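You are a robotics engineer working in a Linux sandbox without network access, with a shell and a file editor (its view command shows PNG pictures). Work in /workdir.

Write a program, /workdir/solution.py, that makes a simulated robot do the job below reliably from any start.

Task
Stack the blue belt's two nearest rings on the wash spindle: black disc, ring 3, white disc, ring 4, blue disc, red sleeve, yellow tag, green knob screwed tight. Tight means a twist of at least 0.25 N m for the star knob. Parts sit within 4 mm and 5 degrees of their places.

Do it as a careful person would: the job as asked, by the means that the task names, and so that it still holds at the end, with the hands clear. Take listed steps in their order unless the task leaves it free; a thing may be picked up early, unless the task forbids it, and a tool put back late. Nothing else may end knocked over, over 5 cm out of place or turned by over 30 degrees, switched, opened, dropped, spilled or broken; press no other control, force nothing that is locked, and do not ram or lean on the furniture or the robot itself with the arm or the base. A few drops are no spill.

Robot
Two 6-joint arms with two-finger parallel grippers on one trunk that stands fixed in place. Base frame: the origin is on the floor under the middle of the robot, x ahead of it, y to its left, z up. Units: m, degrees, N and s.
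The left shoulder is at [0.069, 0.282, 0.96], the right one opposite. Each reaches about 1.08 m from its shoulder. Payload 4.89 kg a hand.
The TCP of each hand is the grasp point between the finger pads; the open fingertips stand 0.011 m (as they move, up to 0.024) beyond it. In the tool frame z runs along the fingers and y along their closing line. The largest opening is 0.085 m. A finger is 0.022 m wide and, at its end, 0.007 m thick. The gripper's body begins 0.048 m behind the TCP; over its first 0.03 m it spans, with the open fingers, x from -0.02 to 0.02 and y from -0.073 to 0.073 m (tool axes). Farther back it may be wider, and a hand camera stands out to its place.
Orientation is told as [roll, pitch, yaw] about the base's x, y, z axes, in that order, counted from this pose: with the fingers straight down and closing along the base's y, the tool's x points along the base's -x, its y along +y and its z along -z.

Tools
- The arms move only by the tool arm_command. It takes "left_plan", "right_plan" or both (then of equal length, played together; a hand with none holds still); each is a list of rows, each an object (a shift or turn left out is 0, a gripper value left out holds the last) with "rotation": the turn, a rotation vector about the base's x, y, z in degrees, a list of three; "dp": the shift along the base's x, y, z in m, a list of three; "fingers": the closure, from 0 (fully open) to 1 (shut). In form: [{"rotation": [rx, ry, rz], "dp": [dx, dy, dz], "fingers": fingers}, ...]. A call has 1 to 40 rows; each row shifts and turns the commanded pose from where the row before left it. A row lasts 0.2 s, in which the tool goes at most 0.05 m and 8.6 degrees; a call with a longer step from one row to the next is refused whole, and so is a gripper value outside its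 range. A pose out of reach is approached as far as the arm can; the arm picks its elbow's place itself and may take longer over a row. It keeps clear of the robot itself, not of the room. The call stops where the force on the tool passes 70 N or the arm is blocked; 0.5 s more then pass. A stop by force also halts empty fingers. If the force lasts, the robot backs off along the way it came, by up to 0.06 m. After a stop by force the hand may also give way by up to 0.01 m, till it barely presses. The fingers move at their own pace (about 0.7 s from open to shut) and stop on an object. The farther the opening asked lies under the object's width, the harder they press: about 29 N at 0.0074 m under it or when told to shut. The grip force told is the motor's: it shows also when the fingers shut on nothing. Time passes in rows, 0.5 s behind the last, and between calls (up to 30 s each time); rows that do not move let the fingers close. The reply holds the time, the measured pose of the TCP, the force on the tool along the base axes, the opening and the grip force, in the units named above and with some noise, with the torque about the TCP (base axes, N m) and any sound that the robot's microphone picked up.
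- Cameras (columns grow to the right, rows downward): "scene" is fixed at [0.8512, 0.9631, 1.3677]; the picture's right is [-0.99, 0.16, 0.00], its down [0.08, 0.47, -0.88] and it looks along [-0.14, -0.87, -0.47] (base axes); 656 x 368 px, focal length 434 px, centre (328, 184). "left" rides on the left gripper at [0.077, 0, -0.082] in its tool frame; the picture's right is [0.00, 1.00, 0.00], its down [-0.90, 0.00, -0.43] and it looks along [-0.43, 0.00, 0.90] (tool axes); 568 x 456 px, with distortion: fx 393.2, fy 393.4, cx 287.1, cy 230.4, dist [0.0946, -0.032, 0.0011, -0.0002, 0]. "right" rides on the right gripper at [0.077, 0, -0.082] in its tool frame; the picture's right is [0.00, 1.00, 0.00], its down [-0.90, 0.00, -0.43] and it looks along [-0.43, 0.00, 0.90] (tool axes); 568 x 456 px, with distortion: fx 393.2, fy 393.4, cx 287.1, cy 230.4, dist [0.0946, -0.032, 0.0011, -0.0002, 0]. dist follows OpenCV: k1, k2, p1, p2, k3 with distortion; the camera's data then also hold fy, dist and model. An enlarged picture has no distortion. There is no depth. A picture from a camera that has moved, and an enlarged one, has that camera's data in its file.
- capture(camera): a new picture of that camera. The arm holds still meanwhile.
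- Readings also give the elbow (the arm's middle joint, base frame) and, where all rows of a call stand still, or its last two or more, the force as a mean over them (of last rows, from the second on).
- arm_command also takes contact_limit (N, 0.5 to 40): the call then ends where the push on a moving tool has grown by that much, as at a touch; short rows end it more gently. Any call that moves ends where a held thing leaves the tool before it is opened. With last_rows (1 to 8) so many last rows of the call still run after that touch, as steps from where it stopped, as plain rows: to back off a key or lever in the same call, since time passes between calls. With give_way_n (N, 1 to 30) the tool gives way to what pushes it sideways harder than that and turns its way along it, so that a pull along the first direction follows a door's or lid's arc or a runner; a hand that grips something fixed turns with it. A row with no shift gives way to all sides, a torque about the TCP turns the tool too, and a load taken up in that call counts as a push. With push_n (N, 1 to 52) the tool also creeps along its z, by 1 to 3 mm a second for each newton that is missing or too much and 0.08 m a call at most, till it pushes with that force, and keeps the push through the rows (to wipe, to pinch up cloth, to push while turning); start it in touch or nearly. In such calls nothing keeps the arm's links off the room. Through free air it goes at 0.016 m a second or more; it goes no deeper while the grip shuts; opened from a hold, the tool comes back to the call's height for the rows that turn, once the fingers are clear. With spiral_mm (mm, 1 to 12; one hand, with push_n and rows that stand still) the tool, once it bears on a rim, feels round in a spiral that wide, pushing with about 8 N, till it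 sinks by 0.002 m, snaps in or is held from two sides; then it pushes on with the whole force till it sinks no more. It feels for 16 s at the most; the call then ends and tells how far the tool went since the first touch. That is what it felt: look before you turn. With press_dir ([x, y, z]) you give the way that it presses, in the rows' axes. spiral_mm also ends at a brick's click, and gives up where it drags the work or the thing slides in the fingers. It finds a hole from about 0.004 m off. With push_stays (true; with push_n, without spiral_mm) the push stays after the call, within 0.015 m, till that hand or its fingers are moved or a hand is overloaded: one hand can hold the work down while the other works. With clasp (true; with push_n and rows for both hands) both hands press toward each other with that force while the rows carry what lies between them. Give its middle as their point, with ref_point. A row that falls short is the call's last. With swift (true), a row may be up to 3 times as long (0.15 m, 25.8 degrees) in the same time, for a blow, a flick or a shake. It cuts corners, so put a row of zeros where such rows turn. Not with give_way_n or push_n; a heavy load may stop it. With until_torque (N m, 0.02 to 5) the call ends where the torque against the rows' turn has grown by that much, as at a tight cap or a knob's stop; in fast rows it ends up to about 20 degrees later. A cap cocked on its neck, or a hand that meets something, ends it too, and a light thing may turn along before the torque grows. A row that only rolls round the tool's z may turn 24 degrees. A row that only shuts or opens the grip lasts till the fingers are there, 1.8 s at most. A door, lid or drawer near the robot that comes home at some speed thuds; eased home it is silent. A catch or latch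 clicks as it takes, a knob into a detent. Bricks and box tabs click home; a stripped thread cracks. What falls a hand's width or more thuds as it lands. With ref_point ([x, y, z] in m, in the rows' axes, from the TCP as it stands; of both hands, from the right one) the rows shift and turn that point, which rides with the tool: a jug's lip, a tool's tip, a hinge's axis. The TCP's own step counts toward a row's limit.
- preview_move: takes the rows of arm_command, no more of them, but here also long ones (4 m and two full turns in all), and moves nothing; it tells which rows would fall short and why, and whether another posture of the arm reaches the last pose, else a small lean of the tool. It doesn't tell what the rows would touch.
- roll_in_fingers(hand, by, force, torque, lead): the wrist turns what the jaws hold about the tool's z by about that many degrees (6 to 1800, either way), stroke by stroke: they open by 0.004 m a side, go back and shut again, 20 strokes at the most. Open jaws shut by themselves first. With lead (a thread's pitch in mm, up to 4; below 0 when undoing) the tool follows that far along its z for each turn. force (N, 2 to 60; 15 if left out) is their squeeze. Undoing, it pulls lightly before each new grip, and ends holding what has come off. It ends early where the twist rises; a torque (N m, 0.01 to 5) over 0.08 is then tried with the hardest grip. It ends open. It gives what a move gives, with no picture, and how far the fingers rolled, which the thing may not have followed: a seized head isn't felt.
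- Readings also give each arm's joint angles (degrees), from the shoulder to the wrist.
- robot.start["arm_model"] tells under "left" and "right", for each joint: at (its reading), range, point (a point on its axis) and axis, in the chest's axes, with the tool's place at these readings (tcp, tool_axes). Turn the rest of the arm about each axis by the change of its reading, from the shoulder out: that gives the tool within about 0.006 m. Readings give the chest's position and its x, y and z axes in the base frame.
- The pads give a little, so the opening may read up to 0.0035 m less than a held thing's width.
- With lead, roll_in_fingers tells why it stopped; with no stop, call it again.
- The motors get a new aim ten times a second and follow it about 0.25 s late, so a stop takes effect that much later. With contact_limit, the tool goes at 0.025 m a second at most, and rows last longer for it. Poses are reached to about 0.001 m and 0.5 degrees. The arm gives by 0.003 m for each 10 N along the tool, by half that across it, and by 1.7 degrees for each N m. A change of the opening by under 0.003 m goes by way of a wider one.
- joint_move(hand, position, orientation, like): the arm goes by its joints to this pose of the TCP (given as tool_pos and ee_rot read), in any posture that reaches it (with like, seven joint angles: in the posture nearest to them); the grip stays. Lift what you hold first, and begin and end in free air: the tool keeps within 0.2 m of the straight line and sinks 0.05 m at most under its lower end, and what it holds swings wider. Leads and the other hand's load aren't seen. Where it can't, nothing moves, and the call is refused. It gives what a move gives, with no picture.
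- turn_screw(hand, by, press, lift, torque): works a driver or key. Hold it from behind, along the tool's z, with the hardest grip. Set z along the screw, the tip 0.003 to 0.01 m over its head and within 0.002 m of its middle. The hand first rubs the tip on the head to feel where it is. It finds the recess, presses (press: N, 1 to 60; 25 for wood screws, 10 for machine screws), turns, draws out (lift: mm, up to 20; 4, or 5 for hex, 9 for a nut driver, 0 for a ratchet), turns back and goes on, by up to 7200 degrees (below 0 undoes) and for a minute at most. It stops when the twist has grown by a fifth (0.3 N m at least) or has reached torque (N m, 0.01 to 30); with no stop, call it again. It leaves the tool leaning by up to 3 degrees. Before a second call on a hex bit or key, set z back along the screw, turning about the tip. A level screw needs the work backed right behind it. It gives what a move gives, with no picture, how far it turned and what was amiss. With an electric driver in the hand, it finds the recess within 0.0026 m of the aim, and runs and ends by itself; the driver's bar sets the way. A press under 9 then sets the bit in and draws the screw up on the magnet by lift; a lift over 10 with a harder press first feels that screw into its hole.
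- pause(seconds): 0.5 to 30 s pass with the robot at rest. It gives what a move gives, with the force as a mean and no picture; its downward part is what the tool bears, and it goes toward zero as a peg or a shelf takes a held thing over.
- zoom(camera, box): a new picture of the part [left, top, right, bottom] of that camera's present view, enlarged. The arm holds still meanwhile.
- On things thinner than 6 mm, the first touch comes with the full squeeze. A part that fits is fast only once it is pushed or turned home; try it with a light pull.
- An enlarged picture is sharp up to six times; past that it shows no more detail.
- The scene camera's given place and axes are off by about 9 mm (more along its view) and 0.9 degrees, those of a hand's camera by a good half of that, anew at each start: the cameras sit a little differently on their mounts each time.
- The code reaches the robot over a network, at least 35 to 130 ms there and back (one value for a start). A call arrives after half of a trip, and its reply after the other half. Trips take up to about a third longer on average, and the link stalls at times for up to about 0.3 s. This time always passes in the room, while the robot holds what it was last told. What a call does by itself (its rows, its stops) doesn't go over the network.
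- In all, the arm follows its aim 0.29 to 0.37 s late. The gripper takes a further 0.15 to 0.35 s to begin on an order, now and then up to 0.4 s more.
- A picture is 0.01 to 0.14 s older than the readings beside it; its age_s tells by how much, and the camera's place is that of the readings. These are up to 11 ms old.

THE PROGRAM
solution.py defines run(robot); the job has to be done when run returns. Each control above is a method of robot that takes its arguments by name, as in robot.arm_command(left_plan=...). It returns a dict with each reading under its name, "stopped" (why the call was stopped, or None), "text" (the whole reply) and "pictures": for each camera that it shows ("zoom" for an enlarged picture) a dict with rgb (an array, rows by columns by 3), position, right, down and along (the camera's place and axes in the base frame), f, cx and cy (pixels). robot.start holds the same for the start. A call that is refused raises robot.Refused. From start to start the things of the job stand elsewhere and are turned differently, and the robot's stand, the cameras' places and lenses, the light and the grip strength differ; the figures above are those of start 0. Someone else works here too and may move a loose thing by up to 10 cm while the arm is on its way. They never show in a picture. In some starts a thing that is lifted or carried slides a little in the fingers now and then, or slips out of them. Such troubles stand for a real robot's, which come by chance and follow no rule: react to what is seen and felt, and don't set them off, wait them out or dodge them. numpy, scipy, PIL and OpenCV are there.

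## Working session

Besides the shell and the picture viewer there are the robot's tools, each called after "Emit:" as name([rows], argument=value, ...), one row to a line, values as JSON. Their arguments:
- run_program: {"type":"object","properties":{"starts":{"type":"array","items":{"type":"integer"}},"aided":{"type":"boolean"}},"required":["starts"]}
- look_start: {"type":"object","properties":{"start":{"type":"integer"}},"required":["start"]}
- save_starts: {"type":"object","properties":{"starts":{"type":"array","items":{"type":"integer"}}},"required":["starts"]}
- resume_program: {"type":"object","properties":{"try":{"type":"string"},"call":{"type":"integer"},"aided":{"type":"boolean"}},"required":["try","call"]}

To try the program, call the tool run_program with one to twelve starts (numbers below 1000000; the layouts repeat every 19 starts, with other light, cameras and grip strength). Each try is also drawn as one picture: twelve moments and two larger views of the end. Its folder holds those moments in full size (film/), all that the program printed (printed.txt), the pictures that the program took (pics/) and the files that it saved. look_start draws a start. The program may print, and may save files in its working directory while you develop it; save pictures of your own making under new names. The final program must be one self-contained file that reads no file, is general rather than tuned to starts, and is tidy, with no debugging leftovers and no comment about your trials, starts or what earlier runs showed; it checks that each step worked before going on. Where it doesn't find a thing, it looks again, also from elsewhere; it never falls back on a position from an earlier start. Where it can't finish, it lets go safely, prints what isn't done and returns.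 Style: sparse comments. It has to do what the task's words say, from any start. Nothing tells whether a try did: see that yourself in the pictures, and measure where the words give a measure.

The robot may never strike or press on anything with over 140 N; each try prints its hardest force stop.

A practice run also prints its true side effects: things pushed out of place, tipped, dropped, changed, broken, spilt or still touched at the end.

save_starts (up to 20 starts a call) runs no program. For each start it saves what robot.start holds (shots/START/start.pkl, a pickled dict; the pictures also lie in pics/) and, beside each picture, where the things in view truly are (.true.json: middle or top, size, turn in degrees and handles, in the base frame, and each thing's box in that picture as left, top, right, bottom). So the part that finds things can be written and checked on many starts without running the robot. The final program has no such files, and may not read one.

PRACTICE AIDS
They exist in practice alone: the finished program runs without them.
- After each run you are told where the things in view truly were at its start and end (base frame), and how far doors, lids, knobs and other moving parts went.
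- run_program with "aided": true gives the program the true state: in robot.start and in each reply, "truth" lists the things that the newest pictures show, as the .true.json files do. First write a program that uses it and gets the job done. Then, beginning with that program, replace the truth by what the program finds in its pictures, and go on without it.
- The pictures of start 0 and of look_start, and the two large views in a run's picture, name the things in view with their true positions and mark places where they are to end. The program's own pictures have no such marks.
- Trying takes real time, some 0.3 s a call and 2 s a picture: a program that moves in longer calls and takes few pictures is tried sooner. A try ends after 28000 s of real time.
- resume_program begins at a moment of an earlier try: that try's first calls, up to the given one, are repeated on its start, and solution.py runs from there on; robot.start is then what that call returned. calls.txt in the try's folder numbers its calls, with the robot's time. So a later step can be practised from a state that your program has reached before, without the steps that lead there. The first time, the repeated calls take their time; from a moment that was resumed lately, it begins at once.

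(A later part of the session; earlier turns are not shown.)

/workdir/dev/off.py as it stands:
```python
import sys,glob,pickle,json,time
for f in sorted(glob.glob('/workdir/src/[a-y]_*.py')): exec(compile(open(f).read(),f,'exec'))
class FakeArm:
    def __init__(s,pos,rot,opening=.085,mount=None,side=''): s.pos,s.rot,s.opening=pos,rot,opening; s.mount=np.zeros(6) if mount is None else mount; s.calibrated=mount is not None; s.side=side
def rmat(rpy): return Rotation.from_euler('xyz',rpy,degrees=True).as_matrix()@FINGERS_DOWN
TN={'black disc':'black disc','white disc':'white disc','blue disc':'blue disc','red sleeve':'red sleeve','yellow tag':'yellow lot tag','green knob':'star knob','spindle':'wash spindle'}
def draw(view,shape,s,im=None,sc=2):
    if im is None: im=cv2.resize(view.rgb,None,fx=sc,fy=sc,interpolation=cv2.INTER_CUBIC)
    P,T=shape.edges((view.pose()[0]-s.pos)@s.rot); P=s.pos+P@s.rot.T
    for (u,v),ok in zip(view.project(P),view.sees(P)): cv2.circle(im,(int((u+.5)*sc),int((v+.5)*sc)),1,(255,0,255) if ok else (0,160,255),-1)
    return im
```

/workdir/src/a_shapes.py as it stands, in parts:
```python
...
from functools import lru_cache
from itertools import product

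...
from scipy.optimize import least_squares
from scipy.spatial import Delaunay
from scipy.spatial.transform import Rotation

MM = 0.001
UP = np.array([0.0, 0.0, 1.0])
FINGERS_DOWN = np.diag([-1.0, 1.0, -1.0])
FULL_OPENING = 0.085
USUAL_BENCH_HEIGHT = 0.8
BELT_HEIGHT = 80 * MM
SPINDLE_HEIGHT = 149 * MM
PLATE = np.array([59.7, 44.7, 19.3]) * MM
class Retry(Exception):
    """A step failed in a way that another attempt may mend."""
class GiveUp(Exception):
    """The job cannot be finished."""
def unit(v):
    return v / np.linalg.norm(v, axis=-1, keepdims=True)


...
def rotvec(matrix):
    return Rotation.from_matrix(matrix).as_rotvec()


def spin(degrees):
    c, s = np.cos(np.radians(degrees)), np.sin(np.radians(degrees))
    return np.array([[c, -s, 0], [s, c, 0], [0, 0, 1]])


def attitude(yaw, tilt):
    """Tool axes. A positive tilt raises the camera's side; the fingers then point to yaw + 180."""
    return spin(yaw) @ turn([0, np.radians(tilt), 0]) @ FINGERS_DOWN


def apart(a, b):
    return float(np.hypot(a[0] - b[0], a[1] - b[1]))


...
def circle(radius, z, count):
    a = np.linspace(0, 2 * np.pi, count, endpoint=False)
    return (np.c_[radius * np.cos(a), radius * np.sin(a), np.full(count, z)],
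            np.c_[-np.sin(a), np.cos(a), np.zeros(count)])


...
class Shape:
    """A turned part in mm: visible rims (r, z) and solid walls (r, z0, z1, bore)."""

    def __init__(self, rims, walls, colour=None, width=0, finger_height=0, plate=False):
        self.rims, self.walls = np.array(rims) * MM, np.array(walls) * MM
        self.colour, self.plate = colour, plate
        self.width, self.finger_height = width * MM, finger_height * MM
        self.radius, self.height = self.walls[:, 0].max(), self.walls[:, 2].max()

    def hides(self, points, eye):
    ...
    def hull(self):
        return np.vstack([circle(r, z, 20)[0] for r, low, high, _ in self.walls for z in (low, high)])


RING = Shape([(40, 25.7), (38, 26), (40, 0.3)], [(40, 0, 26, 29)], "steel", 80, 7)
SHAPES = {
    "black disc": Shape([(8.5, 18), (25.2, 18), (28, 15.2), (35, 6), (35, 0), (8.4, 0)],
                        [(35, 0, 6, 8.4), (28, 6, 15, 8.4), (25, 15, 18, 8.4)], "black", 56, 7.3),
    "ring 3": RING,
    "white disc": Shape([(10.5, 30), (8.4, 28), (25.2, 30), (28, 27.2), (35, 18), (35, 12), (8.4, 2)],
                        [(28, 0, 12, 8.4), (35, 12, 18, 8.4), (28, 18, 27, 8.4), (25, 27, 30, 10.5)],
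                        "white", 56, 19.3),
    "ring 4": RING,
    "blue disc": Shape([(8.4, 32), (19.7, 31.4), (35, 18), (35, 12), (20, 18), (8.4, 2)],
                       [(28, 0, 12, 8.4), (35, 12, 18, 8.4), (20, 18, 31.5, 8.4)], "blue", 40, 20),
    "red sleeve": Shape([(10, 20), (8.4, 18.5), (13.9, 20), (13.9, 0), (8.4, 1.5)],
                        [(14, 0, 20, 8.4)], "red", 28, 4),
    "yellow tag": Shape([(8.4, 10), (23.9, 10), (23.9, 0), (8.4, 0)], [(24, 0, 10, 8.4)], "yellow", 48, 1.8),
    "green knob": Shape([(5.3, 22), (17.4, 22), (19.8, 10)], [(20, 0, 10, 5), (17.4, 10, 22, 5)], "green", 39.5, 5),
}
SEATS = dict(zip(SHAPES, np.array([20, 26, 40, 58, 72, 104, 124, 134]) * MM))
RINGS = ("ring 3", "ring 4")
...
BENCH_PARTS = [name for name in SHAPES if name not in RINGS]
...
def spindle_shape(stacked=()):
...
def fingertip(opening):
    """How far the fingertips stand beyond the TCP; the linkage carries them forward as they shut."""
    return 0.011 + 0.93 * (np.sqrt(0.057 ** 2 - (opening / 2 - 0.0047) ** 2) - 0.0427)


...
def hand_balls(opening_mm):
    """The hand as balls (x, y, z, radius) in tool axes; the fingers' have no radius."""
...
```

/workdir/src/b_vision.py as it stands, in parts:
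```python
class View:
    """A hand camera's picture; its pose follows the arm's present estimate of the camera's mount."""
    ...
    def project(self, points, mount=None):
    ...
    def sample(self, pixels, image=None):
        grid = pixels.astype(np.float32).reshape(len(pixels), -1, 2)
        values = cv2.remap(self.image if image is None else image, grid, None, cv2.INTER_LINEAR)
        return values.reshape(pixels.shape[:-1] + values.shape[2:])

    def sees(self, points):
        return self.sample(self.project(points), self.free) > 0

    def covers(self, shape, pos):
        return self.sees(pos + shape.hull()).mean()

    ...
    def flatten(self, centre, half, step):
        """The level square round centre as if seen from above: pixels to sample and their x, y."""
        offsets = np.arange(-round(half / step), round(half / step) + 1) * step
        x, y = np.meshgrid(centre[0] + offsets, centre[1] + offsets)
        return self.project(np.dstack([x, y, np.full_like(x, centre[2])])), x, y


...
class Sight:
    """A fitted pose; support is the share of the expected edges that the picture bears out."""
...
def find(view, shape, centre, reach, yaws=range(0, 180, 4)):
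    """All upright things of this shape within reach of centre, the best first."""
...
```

```bash
cd /workdir; cat > src/c_arm.py <<'E'
class Pose:
    def __init__(self, pos, yaw, tilt):
        self.pos, self.yaw, self.tilt = np.array(pos, float), yaw, tilt
        self.rot, self.level = attitude(yaw, tilt), spin(yaw)

    def moved(self, shift):
        return Pose(self.pos + shift, self.yaw, self.tilt)

    def backed(self, back, up):
        return self.moved(self.level @ [back, 0, up])

    def at_height(self, z):
        return self.moved(UP * (z - self.pos[2]))


def viewpoint(target, distance, yaw, tilt):
    """The tool pose from which the hand's camera looks at target."""
    return Pose(target - attitude(yaw, tilt) @ (CAMERA_PLACE + distance * CAMERA_AXIS), yaw, tilt)


def grasp_pose(shape, pos, yaw, tilt):
    """The fingers' lowest edge lies on the part's axis, finger_height above its bottom."""
    edge = [-0.011 if tilt else 0, 0, fingertip(shape.width)]
    return Pose(pos + UP * shape.finger_height - attitude(yaw, tilt) @ edge, yaw, tilt)


class Arm:
    def __init__(self, robot, side):
        self.robot, self.side = robot, side
        model = robot.start["arm_model"][side]
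        points, axes = np.array(model["point"]) + robot.start["chest position"], np.array(model["axis"])
        self.base = np.r_[points[0, :2], points[1, 2]]
        self.upper, self.fore = (np.linalg.norm(np.cross(points[b] - points[a], axes[1])) for a, b in ((1, 3), (3, 4)))
        self.link = abs((points[6] - points[5]) @ axes[5])
        self.tool = abs((np.array(model["tcp"]) - model["point"][5]) @ axes[6])
        self.offset = (points[5] - self.base) @ axes[1]
        self.rest = Pose([0.35, np.sign(self.base[1]) * 0.62, 1.2], 0, 0)
        self.mount, self.calibrated = np.zeros(6), False
        self.read(robot.start)

    def read(self, reply):
        self.pos, self.force = (np.array(reply[f"{self.side}_{key}"]) for key in ("tool_pos", "force"))
        self.rot = Rotation.from_euler("xyz", reply[f"{self.side}_ee_rot"], degrees=True).as_matrix() @ FINGERS_DOWN
        self.opening = reply[f"{self.side}_opening"]
        yaw = np.degrees(np.arctan2(-self.rot[0, 1], self.rot[1, 1]))
        fingers = self.rot[:, 2] @ spin(yaw)
        self.pose = Pose(self.pos, yaw, np.degrees(np.arctan2(-fingers[0], -fingers[2])))
        return reply

    def heading(self, point):
        d = point - self.base
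        return np.degrees(np.arctan2(d[1], d[0]) - np.arcsin(np.clip(self.offset / np.hypot(*d[:2]), -1, 1)))

    def posture(self, pose):
        """The last joint's angle, the reach to spare, the yaw without a wrap, and the forearm's and wrist's joints."""
        wrist = pose.pos - self.tool * pose.rot[:, 2]
        heading = self.heading(wrist)
        out, side = spin(heading).T[:2]
        link = -unit(np.cross(pose.rot[:, 2], side))
        roll = np.degrees(np.arctan2(np.cross(link, pose.rot[:, 0]) @ pose.rot[:, 2], link @ pose.rot[:, 0]))
        knuckle = wrist + self.link * link
        end = knuckle - self.offset * side
        span = np.linalg.norm(end - self.base)
        rise = np.arctan2(end[2] - self.base[2], (end - self.base) @ out) + np.arccos(
            np.clip((self.upper ** 2 + span ** 2 - self.fore ** 2) / (2 * self.upper * span), -1, 1))
        elbow = self.base + self.upper * (np.cos(rise) * out + np.sin(rise) * UP)
        yaw = pose.yaw + 360 * round((heading - roll - pose.yaw) / 360)
        return roll, self.upper + self.fore - span, yaw, (elbow, end, knuckle, wrist)

    def reaches(self, pose):
        roll, spare, _, _ = self.posture(pose)
        return abs(roll) < 168 and 3 * MM < spare < 0.56 and pose.pos[0] > 0.3

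    def within_reach(self, pose):
        for _ in range(80):
            if self.posture(pose)[1] > 2 * MM:
                break
            pose = pose.moved(unit((self.base - pose.pos) * [1, 1, 0]) * 8 * MM)
        return pose

    def balls(self, pose, opening):
        hand = hand_balls(round(opening / MM))
        joints = self.posture(pose)[3]
        links = np.vstack([np.linspace(a, b, n) for a, b, n in zip(joints, joints[1:], (10, 4, 4))])
        return np.vstack([np.c_[pose.pos + hand[:, :3] @ pose.rot.T, hand[:, 3]],
                          np.c_[links, np.full(len(links), 0.055)]])

    def path(self, start, goal):
        """Poses along the straight way, turning so that the last joint stays within its range."""
        first, last = self.posture(start)[2], self.posture(goal)[2]
        count = int(max(np.linalg.norm(goal.pos - start.pos) / 0.04, np.hypot(last - first, goal.tilt - start.tilt) / 8))
        poses = []
        for t in np.arange(1, count + 1) / (count + 1):
            pose = self.within_reach(Pose(start.pos + t * (goal.pos - start.pos), first + t * (last - first),
                                          start.tilt + t * (goal.tilt - start.tilt)))
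            for _ in range(20):
                roll, _, yaw, _ = self.posture(pose)
                if abs(roll) < 171 and abs(yaw - pose.yaw) < 1:
                    break
                pose = Pose(pose.pos, pose.yaw + 2 * np.sign(self.heading(pose.pos) - pose.yaw), pose.tilt)
            poses.append(pose)
        return poses + [goal]

    def play(self, rows, **options):
        """Runs the rows; returns why they were stopped, or None."""
        for i in range(0, len(rows), 40):
            reply = self.read(self.robot.arm_command(**{f"{self.side}_plan": rows[i:i + 40]}, **options))
            if reply["stopped"]:
                return reply["stopped"]
        return None

    def rows(self, goals, step):
        rows, pos, rot = [], self.pos, self.rot
        for start, goal in zip([self.pose, *goals], goals):
            for pose in self.path(start, goal):
                shift, twist = pose.pos - pos, np.degrees(rotvec(pose.rot @ rot.T))
                count = int(max(np.linalg.norm(shift) / step, np.linalg.norm(twist) / 8.3)) + 1
                rows += [{"dp": (shift / count).tolist(), "rotation": (twist / count).tolist()}] * count
                pos, rot = pose.pos, pose.rot
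        return rows

    def move(self, *goals, step=0.045):
        stopped = self.play(self.rows(goals, step))
        if stopped or np.linalg.norm(self.pos - goals[-1].pos) > 8 * MM:
            raise Retry(stopped or f"the {self.side} hand did not arrive")

    def settle(self, goal, tolerance=0.6 * MM):
        for _ in range(4):
            error = (self.pos - goal.pos) * [1, 1, 0.7]
            if np.linalg.norm(error) < tolerance and np.linalg.norm(rotvec(self.rot @ goal.rot.T)) < 0.007:
                break
            self.move(goal, step=0.01)

    def feel(self, goal, step, force):
        """Moves until it touches something; tells whether it did."""
        return bool(self.play(self.rows([goal], step), contact_limit=force))

    def set_fingers(self, opening):
        self.play([{"fingers": float(np.clip(1 - opening / FULL_OPENING, 0, 1))}])

    def holds(self, shape):
        return -4.5 * MM < self.opening - shape.width < 2.5 * MM

    def look(self):
        return View(self.robot.capture(camera=self.side)["pictures"][self.side], self)

    def look_closer(self, view, points):
        pixels = view.project(points)
        size = np.array(view.free.shape[::-1])
        low, high = np.clip(pixels.min(0) - 12, 0, size - 60), np.clip(pixels.max(0) + 12, 60, size)
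        box = [*low.astype(int).tolist(), *np.maximum(high, low + 60).astype(int).tolist()]
        return View(self.robot.zoom(camera=self.side, box=box)["pictures"]["zoom"], self)
E
python3 - <<'E'
import re
s=open('/workdir/src/a_shapes.py').read()
s=s.replace("from itertools import product","from itertools import combinations, product").replace("from scipy.spatial import Delaunay\n","")
s=s.replace("USUAL_BENCH_HEIGHT","CAMERA_PLACE = np.array([0.077, 0.0, -0.082])\nCAMERA_AXIS = np.array([-0.43, 0.0, 0.903])\nUSUAL_BENCH_HEIGHT",1)
open('/workdir/src/a_shapes.py','w').write(s)
E
cat > src/d_reading.py <<'E'
def find_belt(view, height):
    """The middle of the blue belt's near end, with x along the belt."""
    pixels, x, y = view.flatten(np.r_[view.pose()[0][:2] + [0.2, 0], height], 0.4, 2 * MM)
    red, green, blue = view.sample(pixels, view.rgb).astype(float).transpose(2, 0, 1)
    mask = (blue > 1.5 * red + 8) & (blue > 1.3 * green) & (view.sample(pixels, view.free) > 0)
    _, labels, stats, _ = cv2.connectedComponentsWithStats(
        cv2.morphologyEx(mask.astype(np.uint8), cv2.MORPH_CLOSE, np.ones((5, 5))))
    if len(stats) < 2:
        return None
    largest = labels == 1 + stats[1:, cv2.CC_STAT_AREA].argmax()
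    corners = cv2.boxPoints(cv2.minAreaRect(np.float32(np.c_[x[largest], y[largest]] / MM))) * MM
    short, long = sorted((corners[1] - corners[0], corners[2] - corners[1]), key=np.linalg.norm)
    if not 0.1 < np.linalg.norm(short) < 0.145 or np.linalg.norm(long) < 0.22:
        return None
    long = long * np.sign(long @ corners.mean(0))
    end = np.r_[corners.mean(0) - long / 2, height]
    if not view.sees(end[None] - 0.02 * np.r_[unit(long), 0])[0]:
        return None
    return Sight(end, spin(np.degrees(np.arctan2(long[1], long[0]))))


def unroll_wall(view, pos, others):
    """The ink on the side of a ring that faces the camera, upright, at two pixels a millimetre."""
    eye = view.pose()[0]
    facing = np.arctan2(*(eye - pos)[1::-1])
    a, z = np.meshgrid(facing + np.arange(-100, 101) / 80, np.arange(49, 2, -1) * 0.5 * MM)
    points = pos + np.dstack([RING.radius * np.cos(a), RING.radius * np.sin(a), z])
    grey = view.sample(view.project(points), view.rgb).astype(np.float32).mean(2) + 4
    ink = 1 - grey / cv2.morphologyEx(cv2.GaussianBlur(grey, (0, 0), 1), cv2.MORPH_CLOSE, np.ones((9, 9)))
    ink[~view.sees(points)] = 0
    for other in others:
        ink[RING.hides(points.reshape(-1, 3) - other, eye - other).reshape(ink.shape)] = 0
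    return cv2.GaussianBlur(np.clip(ink, 0, 0.5), (0, 0), 1.2)


def calibrate(arm, sightings, places, bench, bench_doubt):
    """Adjusts the camera's mount, the things' places and the bench's height to the sightings.

    A sighting is (view, name, height above the bench, pixel)."""
    names = sorted({name for _, name, _, _ in sightings})

    def misfit(x):
        spots = dict(zip(names, x[7:].reshape(-1, 2)))
        errors = [view.project(np.r_[spots[name], x[6] + height], x[:6]) - pixel for view, name, height, pixel in sightings]
        return np.r_[np.ravel(errors), x[:3] / 0.04, x[3:6] / 0.08, 0.4 * (x[6] - bench) / bench_doubt]

    x = np.r_[arm.mount, bench, np.ravel([places[name][:2] for name in names])]
    for scale in (4, 0.6):
        x = least_squares(misfit, x, loss="cauchy", f_scale=scale, x_scale=MM).x
    arm.mount = x[:6]
    return {name: np.r_[xy, x[6]] for name, xy in zip(names, x[7:].reshape(-1, 2))}, np.median(abs(misfit(x)))
E
cat > src/e_cell.py <<'E'
# The fixed machinery, in mm from the middle of the blue belt's near end: x from, x to, y from, y to, height.
END_STOP = (-14, 4, -72, 72, 97)
SENSORS = [(32, 58, 64, 92, 100), (32, 58, -86, -64, 106)]
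CONVEYORS = [(-14, 900, -72, 72, 80), (65, 900, 150, 290, 97), (75, 900, -220, -82, 97)]
TRAY_AND_SCALE = (-20, 900, 305, 850, 36)
BINS = (-30, 900, 830, 1200, 300)
MACHINERY = np.array([END_STOP, *SENSORS, *CONVEYORS, TRAY_AND_SCALE, BINS]) * MM


def distance_outside(*excess):
    """The distance to a box or post, from how far a point lies outside each of its bounds."""
    excess = np.array(excess)
    return np.linalg.norm(np.maximum(excess, 0), axis=0) + np.minimum(excess.max(0), 0)


class Cell:
    """What is known of the bench and of the things on it."""

    def __init__(self):
        self.bench = USUAL_BENCH_HEIGHT
        self.belt = self.spindle = None
        self.parts, self.stacked, self.spots = {}, (), []

    def seat(self, name):
        return self.spindle.pos + UP * SEATS[name]

    def machinery_gap(self, points, tops=MACHINERY[:, 4]):
        x, y = ((points - self.belt.pos) @ self.belt.rot).T[:2, :, None]
        x0, x1, y0, y1, _ = MACHINERY.T
        return distance_outside(np.maximum(x0 - x, x - x1), np.maximum(y0 - y, y - y1),
                                points[:, 2:] - self.bench - tops).min(1)

    def spindle_gap(self, points):
        x, y, z = ((points - self.spindle.pos) @ self.spindle.rot).T
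        gaps = [distance_outside(abs(x) - PLATE[0], abs(y) - PLATE[1], z - PLATE[2])]
        gaps += [distance_outside(np.hypot(x, y) - r, z - top) for r, _, top, _ in spindle_shape(self.stacked).walls]
        return np.min(gaps, axis=0)

    def parts_gap(self, points, without):
        gaps = [distance_outside(np.hypot(*(points - part.pos).T[:2]) - SHAPES[name].radius,
                                 points[:, 2] - part.pos[2] - SHAPES[name].height)
                for name, part in self.parts.items() if name != without]
        return np.min([np.ones(len(points)), *gaps], axis=0)

    def clearance(self, balls, name=None, at_work=None):
        """The least gap round the balls. Fingers at_work may come close to the bench, the belt or the spindle."""
        points, radius = balls[:, :3], balls[:, 3]
        exempt = (radius == 0) * float(at_work is not None)
        machinery = self.machinery_gap(points)
        if at_work == "belt":
            lowered = np.where(MACHINERY[:, 4] == BELT_HEIGHT, 0, MACHINERY[:, 4])
            machinery = np.where(exempt, self.machinery_gap(points, lowered), machinery)
        gaps = [points[:, 2] - self.bench + exempt, machinery, self.parts_gap(points, name),
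                self.spindle_gap(points) + exempt * (at_work == "spindle")]
        return (np.min(gaps, axis=0) - radius).min()

    def on_open_bench(self, pos):
        return self.machinery_gap(np.r_[pos[:2], self.bench][None])[0] > 0.005

    def on_belt(self, pos):
        along, across, _ = (pos - self.belt.pos) @ self.belt.rot
        return 0.02 < along < 0.55 and abs(across) < 0.06

    def front_margin(self, pos):
        """How far pos lies behind the foremost spot that is known to be on the bench."""
        return max((pos - spot) @ self.belt.rot[:, 0] for spot in self.spots)

    def free_spots(self, name):
        """Places between known spots of the bench, the roomiest first."""
        spots = np.array([a + t * (b - a) for a, b in combinations(self.spots, 2) for t in np.linspace(0, 1, 7)])
        room = np.min([self.machinery_gap(spots), self.spindle_gap(spots), self.parts_gap(spots, name)], axis=0)
        merit = np.minimum(room, 0.09) + np.minimum([self.front_margin(spot) for spot in spots], 0.06)
        return [spots[i] for i in np.argsort(-merit) if room[i] > SHAPES[name].radius + 0.015]


def staging_pose(seated, name):
    """Beside and above the spindle's tip, where the camera sees it past the part."""
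    return seated.backed(0.04 + 0.07 * min(seated.tilt, 45) / 45, SPINDLE_HEIGHT - SEATS[name] + 0.02)


def stances(cell, arm, name, pos, tilt, place):
    """(merit, last joint's angle, yaw) of each way in which the arm can take or set the part at pos."""
    shape, found = SHAPES[name], []
    for yaw in range(-180, 180, 5):
        pose = grasp_pose(shape, pos, yaw, tilt)
        rise = SPINDLE_HEIGHT - SEATS[name] + 0.015 if place == "spindle" else 0.05
        if not (arm.reaches(pose) and arm.reaches(pose.backed(0, rise))):
            continue
        gap = cell.clearance(arm.balls(pose, shape.span), name, place)
        roll, spare, _, _ = arm.posture(pose)
        merit = 2 * min(gap / 0.02, 1) ** 0.5 if gap > 2 * MM else -np.inf
        merit += 0.5 * min(spare / 0.04, 1) - 0.02 * max(abs(roll) - 155, 0)
        if place == "spindle":
            staging = staging_pose(pose, name)
            merit += 8 * min(cell.front_margin(staging.pos) - 0.05, 0) if arm.reaches(staging) else -np.inf
        if merit > -np.inf:
            found.append((merit, roll, yaw))
    return found


class Plan:
    def __init__(self, merit, arm, tilt, take_yaw, set_yaw):
        self.merit, self.arm, self.tilt, self.take_yaw, self.set_yaw = merit, arm, tilt, take_yaw, set_yaw


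def plan_transfer(cell, arms, name, source, target=None):
    """The best way to carry the part from source to target, or to the spindle; None if there is none."""
    plans = []
    for arm, (tilt, bonus) in product(arms, SHAPES[name].tilts.items()):
        takes = stances(cell, arm, name, source, tilt, "belt" if cell.on_belt(source) else "bench")
        if takes:
            sets = stances(cell, arm, name, *((cell.seat(name), tilt, "spindle") if target is None
                                              else (target, tilt, "bench")))
            plans += [Plan(bonus + a[0] + b[0] - 0.004 * abs(a[1] - b[1]), arm, tilt, a[2], b[2])
                      for a, b in product(takes, sets)]
    return max(plans, key=lambda plan: plan.merit, default=None)
E
python3 - <<'E'
s=open('/workdir/src/a_shapes.py').read()
s=s.replace("colour=None, width=0, finger_height=0, plate=False):","colour=None, width=0, finger_height=0, tilts=None, plate=False):")
s=s.replace("self.colour, self.plate = colour, plate","self.colour, self.tilts, self.plate = colour, tilts, plate")
s=s.replace("""        self.radius, self.height""","""        self.span = min(self.width + 16 * MM, FULL_OPENING)
        self.radius, self.height""")
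s=s.replace('RING = Shape([(40, 25.7), (38, 26), (40, 0.3)], [(40, 0, 26, 29)], "steel", 80, 7)','''# The hand's possible tilts and their merits. Low on the spindle only a tilted hand clears the shaft.
TILTED = {45: 0, 40: -0.3, 50: -0.3, 55: -0.6}
ANY_TILT = {45: 0, 0: -0.5}
RING = Shape([(40, 25.7), (38, 26), (40, 0.3)], [(40, 0, 26, 29)], "steel", 80, 7, TILTED)''')
s=s.replace('"black", 56, 7.3)','"black", 56, 7.3, TILTED)').replace('"white", 56, 19.3)','"white", 56, 19.3, TILTED)').replace('"blue", 40, 20)','"blue", 40, 20, ANY_TILT)').replace('"red", 28, 4)','"red", 28, 4, ANY_TILT)').replace('"yellow", 48, 1.8)','"yellow", 48, 1.8, ANY_TILT)').replace('"green", 39.5, 5)','"green", 39.5, 5, {0: 0})')
open('/workdir/src/a_shapes.py','w').write(s)
E
cat > dev/t3.py <<'E'
exec(open('/workdir/dev/off.py').read())
class FR:
    def __init__(s,d): s.start=d
def world(s):
    d=pickle.load(open(f'shots/{s}/start.pkl','rb')); th=json.load(open(f'shots/{s}/pics/000_scene.true.json'))['things']
    arms=[Arm(FR(d),h) for h in('left','right')]; c=Cell()
    g=lambda n:[x for x in th if x['name']==n]
    for n in BENCH_PARTS: c.parts[n]=Sight(np.r_[g(TN[n])[0]['centre'][:2],.8],np.eye(3))
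    sp=g('wash spindle')[0]; c.spindle=Sight(np.r_[sp['centre'][:2],.8],spin(sp['yaw']))
    rs=sorted([x['centre'] for x in g('steel ring') if x['centre'][2]>.85]); tr=sorted([x['centre'] for x in g('steel ring') if x['centre'][2]<.85])[0]
    for n,r in zip(RINGS,rs): c.parts[n]=Sight(np.r_[r[:2],.88],np.eye(3))
    c.belt=Sight(np.array([tr[0]-.049,tr[1]-.553,.88]),np.eye(3))
    c.spots=[c.parts[n].pos for n in BENCH_PARTS]+[c.spindle.pos]
    return arms,c
if __name__=='__main__':
  for s in range(19):
    arms,c=world(s); out=[]; t=time.time()
    for n in SHAPES:
        p=plan_transfer(c,arms,n,c.parts[n].pos)
        if p is None: out.append(n[:5]+' NONE')
        else:
            a=grasp_pose(SHAPES[n],c.parts[n].pos,p.take_yaw,p.tilt); b=grasp_pose(SHAPES[n],c.seat(n),p.set_yaw,p.tilt)
            ga=c.clearance(p.arm.balls(a,SHAPES[n].span),n,'belt' if n in RINGS else 'bench'); gb=c.clearance(p.arm.balls(b,SHAPES[n].span),n,'spindle')
            out.append('%s%d %d>%d g%d/%d'%(p.arm.side[0].upper(),p.tilt,p.arm.posture(a)[0],p.arm.posture(b)[0],ga*1e3,gb*1e3))
        del c.parts[n]; c.stacked+=(n,)
    print(s,' | '.join(out),round(time.time()-t,1))
E
python3 dev/t3.py
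```

```text
0 L50 -120>-121 g34/19 | R45 -135>-135 g14/12 | R45 110>111 g26/25 | R45 141>144 g16/20 | R45 150>149 g42/32 | L45 109>110 g50/39 | L45 -92>-91 g46/48 | L0 -154>-153 g19/59 2.7
1 R50 -153>-154 g41/19 | R45 -145>-147 g20/12 | L45 132>132 g36/20 | R45 -153>-152 g24/20 | L45 105>105 g20/26 | L45 -150>-150 g33/39 | L45 132>132 g46/47 | R0 -134>-132 g73/59 3.5
2 R50 -78>-78 g23/19 | R45 -138>-110 g17/12 | R45 -80>-81 g9/25 | R45 119>121 g22/20 | L45 -138>-136 g20/32 | L45 -110>-110 g41/39 | L45 -142>-142 g46/48 | L0 150>153 g50/59 2.8
3 R50 -146>-146 g41/19 | R45 -135>-144 g17/12 | R45 -150>-149 g62/22 | R45 -148>-150 g29/19 | L45 154>154 g21/28 | L45 -156>-154 g16/27 | R45 -147>-149 g23/48 | green NONE 2.4
4 L50 57>58 g41/19 | R45 -53>-55 g22/12 | L45 61>61 g28/25 | R45 132>131 g40/20 | L45 -128>-128 g39/32 | L45 -60>-60 g46/39 | L45 -148>-146 g20/48 | L0 152>152 g73/59 4.1
5 L50 -66>-66 g21/19 | R45 140>136 g14/12 | L45 -131>-131 g46/25 | R45 125>123 g20/20 | R45 -109>-90 g20/32 | R45 129>129 g50/39 | R45 -48>-48 g46/48 | L0 17>16 g23/59 3.8
6 L50 -147>-147 g41/19 | R45 144>90 g15/12 | R45 82>83 g25/25 | R45 100>90 g28/20 | L45 -144>-145 g33/32 | R45 -73>-72 g39/39 | R45 -136>-85 g20/48 | R0 144>142 g73/59 3.2
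7 L50 -79>-79 g21/19 | R45 80>78 g19/12 | L45 -137>-137 g6/25 | R45 136>134 g21/20 | L45 -149>-149 g55/32 | L45 -42>-42 g50/39 | L45 -42>-42 g25/48 | L0 -117>-119 g73/59 3.5
8 R50 -93>-93 g39/19 | R45 -125>-124 g20/12 | L45 -146>-146 g33/25 | R45 -150>-148 g28/20 | R45 -148>-148 g45/32 | R45 139>139 g30/39 | L45 86>85 g46/48 | L0 9>9 g23/59 3.8
9 R50 -31>-31 g41/19 | R45 -48>-47 g23/12 | L45 -149>-150 g58/25 | R45 148>146 g31/20 | L45 -132>-132 g20/32 | L45 -53>-53 g46/39 | R45 -142>-96 g17/48 | L0 150>149 g73/59 4.4
10 R45 127>118 g26/13 | R45 53>53 g19/12 | R45 54>53 g31/25 | R45 -152>-150 g45/20 | R45 -150>-150 g17/32 | R45 -89>-89 g50/39 | R45 15>15 g45/48 | R0 153>152 g73/59 3.5
11 R50 -33>-34 g33/19 | R45 -65>-63 g16/12 | L45 -41>-43 g25/25 | R45 115>114 g21/20 | R45 91>91 g39/32 | L45 -143>-143 g38/39 | L45 -113>-111 g22/48 | R0 -132>-130 g73/59 4.2
12 L50 -151>-151 g31/19 | R45 -62>-64 g21/12 | R45 -131>-131 g31/25 | R45 115>115 g23/20 | L45 -65>-64 g65/32 | R45 -38>-38 g27/39 | L45 -92>-91 g46/48 | R0 145>144 g25/59 4.3
13 R50 -25>-26 g20/19 | R45 -72>-72 g23/12 | R45 35>35 g26/25 | R45 58>58 g28/20 | R45 -141>-78 g21/32 | R45 58>57 g21/39 | R45 62>62 g45/48 | R0 -127>-125 g73/59 4.5
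14 R50 -44>-44 g31/19 | R45 144>142 g14/12 | L45 -140>-138 g19/25 | L45 -140>-139 g47/20 | L45 -39>-39 g52/32 | L45 54>54 g46/39 | L45 -53>-53 g45/48 | L0 1>2 g24/59 4.8
15 L50 -90>-90 g31/19 | R45 122>121 g14/12 | R45 -55>-55 g29/25 | R45 -85>-86 g49/20 | L45 -139>-139 g24/32 | L45 -149>-150 g33/39 | R45 32>32 g46/48 | R0 -137>-134 g72/59 4.3
16 L50 138>138 g41/19 | R45 -139>-139 g25/12 | L45 -154>-154 g26/25 | R45 132>133 g20/20 | R45 -104>-105 g28/32 | L45 -148>-149 g22/39 | R45 -150>-150 g46/48 | L0 152>151 g73/59 3.0
17 L50 -143>-144 g41/19 | R45 83>81 g20/12 | L45 -75>-104 g21/25 | R45 152>102 g2/20 | L45 -106>-104 g60/32 | R45 -154>-92 g11/39 | L45 -140>-142 g46/48 | green NONE 2.5
18 black NONE | ring  NONE | R45 -140>104 g19/6 | R40 120>112 g17/10 | R45 133>125 g19/17 | R45 97>96 g21/20 | R45 90>90 g46/35 | green NONE 2.8
```

```bash
cd /workdir; cat > dev/t4.py <<'E'
exec(open('/workdir/dev/t3.py').read().split("if __name__")[0])
def boxes(view,c,im,sc):
    for x0,x1,y0,y1,top in MACHINERY:
        x1=min(x1,.3); y1=min(y1,.6)
        P=np.vstack([np.linspace(a,b,60) for a,b in zip([(x0,y0,0),(x1,y0,0),(x1,y1,0),(x0,y1,0)],[(x1,y0,0),(x1,y1,0),(x0,y1,0),(x0,y0,0)])])
        P=c.belt.pos+P@c.belt.rot.T; P[:,2]=c.bench+top
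        for u,v in view.project(P): cv2.circle(im,(int((u+.5)*sc),int((v+.5)*sc)),1,(255,0,255),-1)
if __name__=='__main__':
  arms,c=world(18); d=pickle.load(open('shots/18/start.pkl','rb'))
  ims=[]
  for h in('scene','right'):
    v=View(d['pictures'][h],arms[1]); im=cv2.resize(v.rgb,None,fx=2,fy=2,interpolation=cv2.INTER_CUBIC); boxes(v,c,im,2); ims.append(im)
  cv2.imwrite('/tmp/g3.png',np.hstack([ims[0][100:700,300:1100],ims[1][312:912,200:1000]])[...,::-1])
E
python3 dev/t4.py
```

```text
(no output)
```

View /tmp/g3.png

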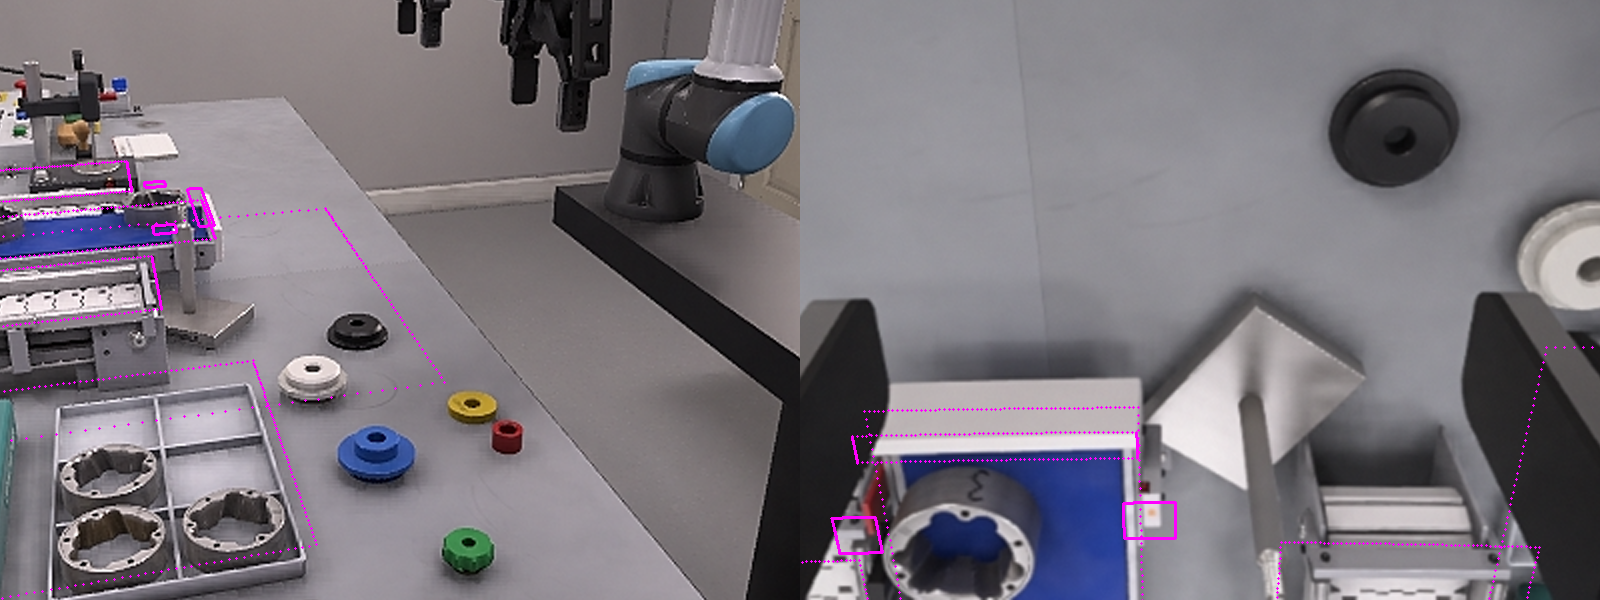

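```bash
cd /workdir; cat > src/f_survey.py <<'E'
SPINDLE = "spindle"
BENCH_VIEWS = [(0.6, 0.42), (0.6, 0.16), (0.6, -0.1), (0.6, -0.36), (0.75, -0.23), (0.5, -0.23), (0.75, 0.03),
               (0.5, 0.03), (0.75, 0.29), (0.5, 0.29), (0.6, 0.62), (0.6, -0.56)]
BELT_VIEWS = [(0.88, -0.27), (0.88, -0.1), (0.88, -0.44), (0.75, -0.27), (0.88, 0.1)]


class Scout:
    """Moves one arm at a time and keeps the cell's model up to date."""

    def __init__(self, robot):
        self.robot, self.cell = robot, Cell()
        self.arms = [Arm(robot, side) for side in ("left", "right")]

    def travel(self, arm, goal):
        """Goes up, across above everything, and down, once the other arm has made room."""
        for other in self.arms:
            if other is not arm and apart(other.pos, other.rest.pos) > 0.01:
                self.fly(other, other.rest)
        self.fly(arm, goal)

    def fly(self, arm, goal):
        safe = self.cell.bench + SPINDLE_HEIGHT + 0.055
        up, over = (arm.within_reach(pose.at_height(max(safe, pose.pos[2]))) for pose in (arm.pose, goal))
        arm.move(up, over, goal)

    def nearest_arm(self, point):
        return min(self.arms, key=lambda arm: apart(arm.base, point))

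    def look_at(self, target, distance=0.47, yaw=0, tilt=15, arm=None):
        arm = arm or self.nearest_arm(target)
        self.travel(arm, arm.within_reach(viewpoint(target, distance, yaw, tilt)))
        return arm.look()

    def shape(self, name):
        return spindle_shape(self.cell.stacked) if name == SPINDLE else SHAPES[name]

    def survey(self):
        cell = self.cell
        for arm in self.arms:
            arm.set_fingers(FULL_OPENING)
        self.survey_belt()
        found = self.survey_bench([SPINDLE, *BENCH_PARTS])
        for arm in self.arms:
            self.calibrate_camera(arm, found)
        cell.spindle = found.pop(SPINDLE)
        cell.parts = found
        cell.spots = [sight.pos for sight in (cell.spindle, *found.values())]
        self.survey_rings()

    def survey_belt(self):
        height = self.cell.bench + BELT_HEIGHT
        for x, y in BELT_VIEWS:
            self.cell.belt = find_belt(self.look_at(np.array([x, y, height]), 0.44, 0, -5), height)
            if self.cell.belt:
                return
        raise GiveUp("the blue belt was not found")

    def survey_bench(self, names):
        found = {}
        for x, y in BENCH_VIEWS:
            target = np.array([x, y, self.cell.bench])
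            view = self.look_at(target)
            for name in names:
                shape = self.shape(name)
                for sight in find(view, shape, target, 0.3):
                    sight.support *= view.covers(shape, sight.pos)
                    best = found[name].support if name in found else 0.4
                    if sight.support > best and self.cell.on_open_bench(sight.pos):
                        found[name] = sight
            if len(found) == len(names) and min(sight.support for sight in found.values()) > 0.5:
                break
        missing = [name for name in names if name not in found]
        if missing:
            raise GiveUp(f"not found on the bench: {', '.join(missing)}")
        return found

    def calibrate_camera(self, arm, found):
        """Looks at the same things from all round to learn how the camera sits on the hand."""
        for count in (2, 3, 4):
            nearest = sorted(found.values(), key=lambda sight: apart(sight.pos, arm.base))[:count]
            target = np.mean([sight.pos for sight in nearest], axis=0) + 0.02 * UP
            views = [self.look_at(target, distance, arm.heading(target) + swing, tilt, arm)
                     for swing, tilt, distance in ((-135, 45, 0.3), (-75, 10, 0.32), (0, 25, 0.38),
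                                                   (75, 10, 0.32), (135, 45, 0.3))]
            for reach in (0.03, 0.006):
                sightings = [item for view in views for name in found for item in self.sightings(view, name, found, reach)]
                names = [name for _, name, _, _ in sightings]
                sightings = [item for item in sightings if names.count(item[1]) > 1]
                if len(sightings) < 8:
                    break
                doubt = MM if any(other.calibrated for other in self.arms if other is not arm) else 0.02
                places, error = calibrate(arm, sightings, {name: found[name].pos for name in found}, self.cell.bench, doubt)
                for name, pos in places.items():
                    found[name].pos, self.cell.bench = pos, pos[2]
                for sight in found.values():
                    sight.pos[2] = self.cell.bench
                arm.calibrated = error < 0.8
            if arm.calibrated:
                return
            found.update(self.survey_bench(list(found)))
        raise GiveUp(f"the {arm.side} camera could not be calibrated")

    def sightings(self, view, name, found, reach):
        shape, known = self.shape(name), found[name]
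        if view.covers(shape, known.pos) < 0.8:
            return []
        for sight in find(view, shape, known.pos, reach, yaws_near(known.rot, 4)):
            known.rot = sight.rot
            heights = (PLATE[2], SPINDLE_HEIGHT) if shape.plate else (shape.height,)
            return [(view, name, h, view.project(sight.pos + h * UP)) for h in heights]
        return []

    def survey_rings(self):
        cell = self.cell
        height = cell.bench + BELT_HEIGHT
        for along, yaw in ((0.12, 0), (0.2, 35), (0.2, -35), (0.3, 0)):
            target = np.r_[(cell.belt.pos + along * cell.belt.rot[:, 0])[:2], height]
            view = self.look_at(target, 0.4, yaw, 0)
            cell.belt = find_belt(view, height) or cell.belt
            rings = [ring for ring in find(view, RING, target, 0.3) if cell.on_belt(ring.pos)]
            rings = sorted(rings, key=lambda ring: ring.pos @ cell.belt.rot[:, 0])[:2]
            if len(rings) == 2 and apart(rings[0].pos, rings[1].pos) > 0.075:
                cell.parts.update(zip(RINGS, self.in_numbered_order(rings)))
                return
        raise GiveUp("two rings were not found on the blue belt")

    def in_numbered_order(self, rings):
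        return rings
E
cat >> src/b_vision.py <<'E'


def yaws_near(rot, spread):
    return np.degrees(np.arctan2(rot[1, 0], rot[0, 0])) + np.arange(-spread, spread + 1, 2)
E
cat > dev/hook.py <<'E'


# ---- dev hook
import pickle, time as _time
TN={'black disc':'black disc','white disc':'white disc','blue disc':'blue disc','red sleeve':'red sleeve','yellow tag':'yellow lot tag','green knob':'star knob','spindle':'wash spindle','ring 3':'steel ring','ring 4':'steel ring'}
class DEV: truth=[]; views=[]; t=0; calls=0; tag=''; verbose=True
def log(*a): print('[%d %.0f]'%(DEV.calls,DEV.t),*a)
def mm(v): return (np.array(v)*1e3).round(1).tolist()
def terr(name,pos,rot=np.eye(3)):
    h=.149 if name=='spindle' else SHAPES[name].height
    c=pos+rot[:,2]*h/2
    xs=[x for x in DEV.truth if x['name']==TN[name]]
    if not xs: return 'n/a'
    x=min(xs,key=lambda x:np.linalg.norm(c-x['centre'])); return 'err %s tilt %s'%(mm(c-x['centre']),x.get('tilt'))
class Spy:
    def __init__(s,r): s._r=r; s.start=r.start; s.Refused=r.Refused; DEV.truth=r.start.get('truth',[])
    def __getattr__(s,k):
        f=getattr(s._r,k)
        def g(**kw):
            r=f(**kw); DEV.calls+=1; DEV.t=r.get('time',DEV.t)
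            if r.get('truth') and k in('capture',): DEV.truth=r['truth']
            ex=[x[:160] for x in r['text'].split('\n') if x.startswith(('sound','heard','microphone')) or 'thud' in x or 'out of reach' in x or 'click' in x]
            if r.get('stopped') and 'as much as was asked' not in r['stopped'] or ex: log('  !',k,r.get('stopped'),ex)
            return r
        return g
_vi=View.__init__
def _view_init(s,pic,arm):
    _vi(s,pic,arm); DEV.views.append(dict(call=DEV.calls,tag=DEV.tag,side=arm.side,pic={k:v for k,v in pic.items() if k!='rgb'},jpg=cv2.imencode('.png',pic['rgb'])[1],pos=arm.pos,rot=arm.rot,opening=arm.opening,mount=arm.mount.copy(),cal=arm.calibrated,truth=DEV.truth))
View.__init__=_view_init
_cal=calibrate
def calibrate(arm,sightings,*a):
    places,e=_cal(arm,sightings,*a); log('cal',arm.side,len(sightings),'res %.2f'%e,mm(arm.mount),'bench %.4f'%list(places.values())[0][2],[(n[:5],terr(n,p)[4:-7]) for n,p in places.items()]); return places,e
def dump(extra=None): pickle.dump((DEV.views,extra),open('data.pkl','wb'))
E
cat > dev/build.sh <<'E'
#!/bin/bash
# build.sh [extra dev files...]
cd /workdir; python3 - "$@" <<'P'
import glob,sys
s='\n\n'.join(open(f).read() for f in sorted(glob.glob('src/[a-y]_*.py')))
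for f in sys.argv[1:]: s+=open(f).read()
compile(s,'solution.py','exec'); open('solution.py','w').write(s)
P
E
chmod +x dev/build.sh
cat > dev/x1.py <<'E'

def run(robot):
    s=Scout(Spy(robot)); c=s.cell
    try:
        s.survey()
        log('belt',c.belt.pos.round(4),np.degrees(rotvec(c.belt.rot)).round(1))
        for n,p in [('spindle',c.spindle),*c.parts.items()]: log(n,terr(n,p.pos),round(p.support,2))
        a=s.arms[1]; mid=(c.parts['ring 3'].pos*.6+c.parts['ring 4'].pos*.4)
        for yaw in (0,55,-55):
            DEV.tag='digit'; v=s.look_at(mid,.33,yaw,-12,a)
            for n in RINGS: DEV.tag='digit '+n; a.look_closer(v,c.parts[n].pos+RING.hull())
        if abs(c.spindle.pos[0]-.803)<.004:
            DEV.tag='nook'
            for dy in (.12,-.08):
                for yaw,tilt,d in ((0,-20,.3),(0,20,.3),(70,-15,.28),(-70,-15,.28)):
                    s.look_at(c.belt.pos+[.05,dy,0],d,yaw,tilt,a)
    finally: dump(dict(belt=c.belt.pos,brot=c.belt.rot,bench=c.bench,parts={n:p.pos for n,p in c.parts.items()}))
E
dev/build.sh dev/hook.py dev/x1.py
```

```text
(no output)
```

Emit:
run_program(starts=[18,13], aided=true)

```text
start 18: the program ran to its end; ended at 136 s after 71 calls; force stops 0; side effects: none; picture: runs/010_start18/film.png
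truly, at the start (base frame, m): wash spindle middle [0.803, -0.171, 0.874], turned 142.0 degrees; black disc middle [0.621, -0.096, 0.809], turned 29.0 degrees; white disc middle [0.697, 0.016, 0.815], turned 53.0 degrees; blue disc middle [0.67, 0.161, 0.816], turned -119.0 degrees; red sleeve middle [0.543, 0.159, 0.81], turned 141.0 degrees; yellow lot tag middle [0.552, 0.092, 0.805], turned 94.0 degrees; steel ring middle [0.826, -0.336, 0.893], turned -41.0 degrees; steel ring middle [1.026, -0.328, 0.893], turned -57.0 degrees; star knob middle [0.637, 0.307, 0.811], turned 113.0 degrees; steel ring middle [0.809, 0.243, 0.818], turned -90.0 degrees; bench scale tare button middle [0.774, 0.365, 0.819], slid to -0.0 (shut 0.0, open 0.002)
truly, at the end (base frame, m): wash spindle middle [0.803, -0.171, 0.874], turned 142.0 degrees; black disc middle [0.621, -0.096, 0.809], turned 29.0 degrees; white disc middle [0.697, 0.016, 0.815], turned 53.0 degrees; blue disc middle [0.67, 0.161, 0.816], turned -119.0 degrees; red sleeve middle [0.543, 0.159, 0.81], turned 141.0 degrees; yellow lot tag middle [0.552, 0.092, 0.805], turned 94.0 degrees; steel ring middle [0.826, -0.336, 0.893], turned -41.0 degrees; steel ring middle [1.026, -0.328, 0.893], turned -57.0 degrees; star knob middle [0.637, 0.307, 0.811], turned 113.0 degrees
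truly, parts that move: bench scale tare button slides from 0 (shut) to 2 (open) mm: -0 at the start, -0 to -0 on the way, -0 at the end; gauge block drawer slides from 0 (shut) to 360 (open) mm: 0 at the start, 0 to 0 on the way, 0 at the end; height gauge lever turns from 0 (shut) to 60 (open) degrees: -0 at the start, -0 to -0 on the way, -0 at the end; gauge platen slides from 0 (shut) to 55 (open) mm: -0 at the start, -0 to -0 on the way, -0 at the end; demagnetiser pulse button slides from 0 (shut) to 4 (open) mm: -0 at the start, -0 to -0 on the way, -0 at the end; height gauge zero button slides from 0 (shut) to 4 (open) mm: -0 at the start, -0 to -0 on the way, -0 at the end
[28 68] cal left 19 res 0.10 [-0.2, 2.9, -1.4, -8.0, -2.0, 1.0] bench 0.7996 [('blue ', '[-0.6, -0.4, -0.7]'), ('green', '[0.6, -0.6, -0.4]'), ('red s', '[-0.1, -0.1, -0.4]'), ('yello', '[-0.3, 0.4, -0.4]')]
[28 68] cal left 18 res 0.08 [-0.2, 3.2, -1.9, -7.1, -1.9, 2.0] bench 0.7995 [('blue ', '[-0.6, -0.7, -0.7]'), ('green', '[0.7, -0.5, -0.5]'), ('red s', '[-0.3, -0.2, -0.5]'), ('yello', '[-0.5, 0.4, -0.5]')]
[39 90] cal right 19 res 0.08 [0.6, 0.9, -0.1, -1.1, 0.0, 15.2] bench 0.7998 [('black', '[-0.4, -0.4, -0.2]'), ('blue ', '[0.4, -0.4, -0.4]'), ('red s', '[0.7, -0.1, -0.2]'), ('white', '[-0.1, -0.7, -0.2]'), ('yello', '[0.6, 0.3, -0.2]')]
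[39 90] cal right 20 res 0.08 [0.5, 0.7, -1.6, -1.8, 0.2, 13.2] bench 0.7998 [('black', '[-0.1, -0.7, -0.2]'), ('blue ', '[0.5, 0.5, -0.4]'), ('red s', '[0.2, 0.6, -0.2]'), ('white', '[0.4, -0.4, -0.2]'), ('yello', '[0.3, 0.6, -0.2]')]
[43 100] belt [ 0.7658 -0.3105  0.8798] [0. 0. 0.]
[43 100] spindle err [-1.7, -0.5, 0.3] tilt 0 0.82
[43 100] blue disc err [0.5, 0.5, -0.4] tilt 0 0.86
[43 100] red sleeve err [0.2, 0.6, -0.2] tilt 0 0.81
[43 100] green knob err [0.7, -0.5, -0.2] tilt 0 0.84
[43 100] black disc err [-0.1, -0.7, -0.2] tilt 0 0.88
[43 100] white disc err [0.4, -0.4, -0.2] tilt 0 0.63
[43 100] yellow tag err [0.3, 0.6, -0.2] tilt 0 0.85
[43 100] ring 3 err [-0.9, -0.1, -0.1] tilt 0 0.76
[43 100] ring 4 err [0.9, -0.7, -0.1] tilt 0 0.65

start 13: the program ran to its end; ended at 101 s after 55 calls; force stops 0; side effects: none; picture: runs/010_start13/film.png
truly, at the start (base frame, m): wash spindle middle [0.534, -0.158, 0.874], turned 56.0 degrees; black disc middle [0.436, 0.043, 0.809], turned 42.0 degrees; white disc middle [0.55, 0.037, 0.815], turned -36.0 degrees; blue disc middle [0.605, 0.195, 0.816], turned -99.0 degrees; red sleeve middle [0.528, 0.215, 0.81], turned 176.0 degrees; yellow lot tag middle [0.453, 0.226, 0.805], turned -66.0 degrees; steel ring middle [0.759, -0.299, 0.893], turned 10.0 degrees; steel ring middle [0.882, -0.31, 0.893], turned 112.0 degrees; star knob middle [0.462, 0.334, 0.811], turned 40.0 degrees; steel ring middle [0.709, 0.243, 0.818], turned -90.0 degrees; bench scale tare button middle [0.674, 0.365, 0.819], slid to -0.0 (shut 0.0, open 0.002); parts tray middle [0.755, 0.15, 0.809], turned -90.0 degrees; steel ring middle [0.802, 0.15, 0.818], turned -22.0 degrees; steel ring middle [0.802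, 0.243, 0.818], turned -39.0 degrees
truly, at the end (base frame, m): wash spindle middle [0.471, -0.199, 0.874], turned 58.0 degrees; black disc middle [0.436, 0.043, 0.809], turned 42.0 degrees; white disc middle [0.55, 0.037, 0.815], turned -36.0 degrees; blue disc middle [0.605, 0.195, 0.816], turned -99.0 degrees; red sleeve middle [0.528, 0.215, 0.81], turned 176.0 degrees; yellow lot tag middle [0.453, 0.226, 0.805], turned -66.0 degrees; steel ring middle [0.759, -0.299, 0.893], turned 10.0 degrees; steel ring middle [0.882, -0.31, 0.893], turned 112.0 degrees; star knob middle [0.462, 0.334, 0.811], turned 40.0 degrees; steel ring middle [0.802, 0.15, 0.818], turned -22.0 degrees
truly, parts that move: bench scale tare button slides from 0 (shut) to 2 (open) mm: -0 at the start, -0 to -0 on the way, -0 at the end; gauge block drawer slides from 0 (shut) to 360 (open) mm: 0 at the start, 0 to 0 on the way, 0 at the end
[30 63] cal left 21 res 0.11 [1.1, -2.3, 1.7, 9.2, 4.3, -2.0] bench 0.8000 [('black', '[-1.2, -1.1, 0.0]'), ('blue ', '[0.6, -0.5, -0.2]'), ('green', '[0.4, 0.0, 0.0]'), ('red s', '[0.4, -0.4, 0.0]'), ('yello', '[-0.4, -0.5, 0.0]')]
[30 63] cal left 21 res 0.09 [1.0, -1.8, 3.2, 10.4, 4.5, 1.4] bench 0.8000 [('black', '[-1.9, 0.0, 0.0]'), ('blue ', '[-0.3, -0.5, -0.2]'), ('green', '[0.5, -0.1, 0.0]'), ('red s', '[-0.1, -0.3, 0.0]'), ('yello', '[-0.6, -0.2, 0.0]')]
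[41 85] cal right 9 res 0.06 [2.5, 0.9, -8.3, -1.6, -8.5, 6.8] bench 0.7993 [('black', '[1.0, -0.7, -0.7]'), ('white', '[0.6, -1.7, -0.7]')]
[41 85] cal right 9 res 0.07 [2.1, 1.4, -6.5, 0.1, -7.2, 8.2] bench 0.7993 [('black', '[1.3, -1.1, -0.7]'), ('white', '[0.4, -2.3, -0.7]')]
[43 91] belt [ 0.6672 -0.3088  0.8793] [ 0.   0.  -0.4]
[43 91] spindle err [63.8, 40.7, -0.2] tilt 0 0.63
[43 91] blue disc err [-0.3, -0.5, -0.9] tilt 0 0.87
[43 91] red sleeve err [-0.1, -0.3, -0.7] tilt 0 0.68
[43 91] yellow tag err [-0.6, -0.2, -0.7] tilt 0 0.87
[43 91] green knob err [0.5, -0.1, -0.7] tilt 0 0.89
[43 91] black disc err [1.3, -1.1, -0.7] tilt 0 0.88
[43 91] white disc err [0.4, -2.3, -0.7] tilt 0 0.75
[43 91] ring 3 err [0.8, -0.0, -0.7] tilt 0 0.61
[43 91] ring 4 err [-0.5, -1.4, -0.7] tilt 0 0.58
```

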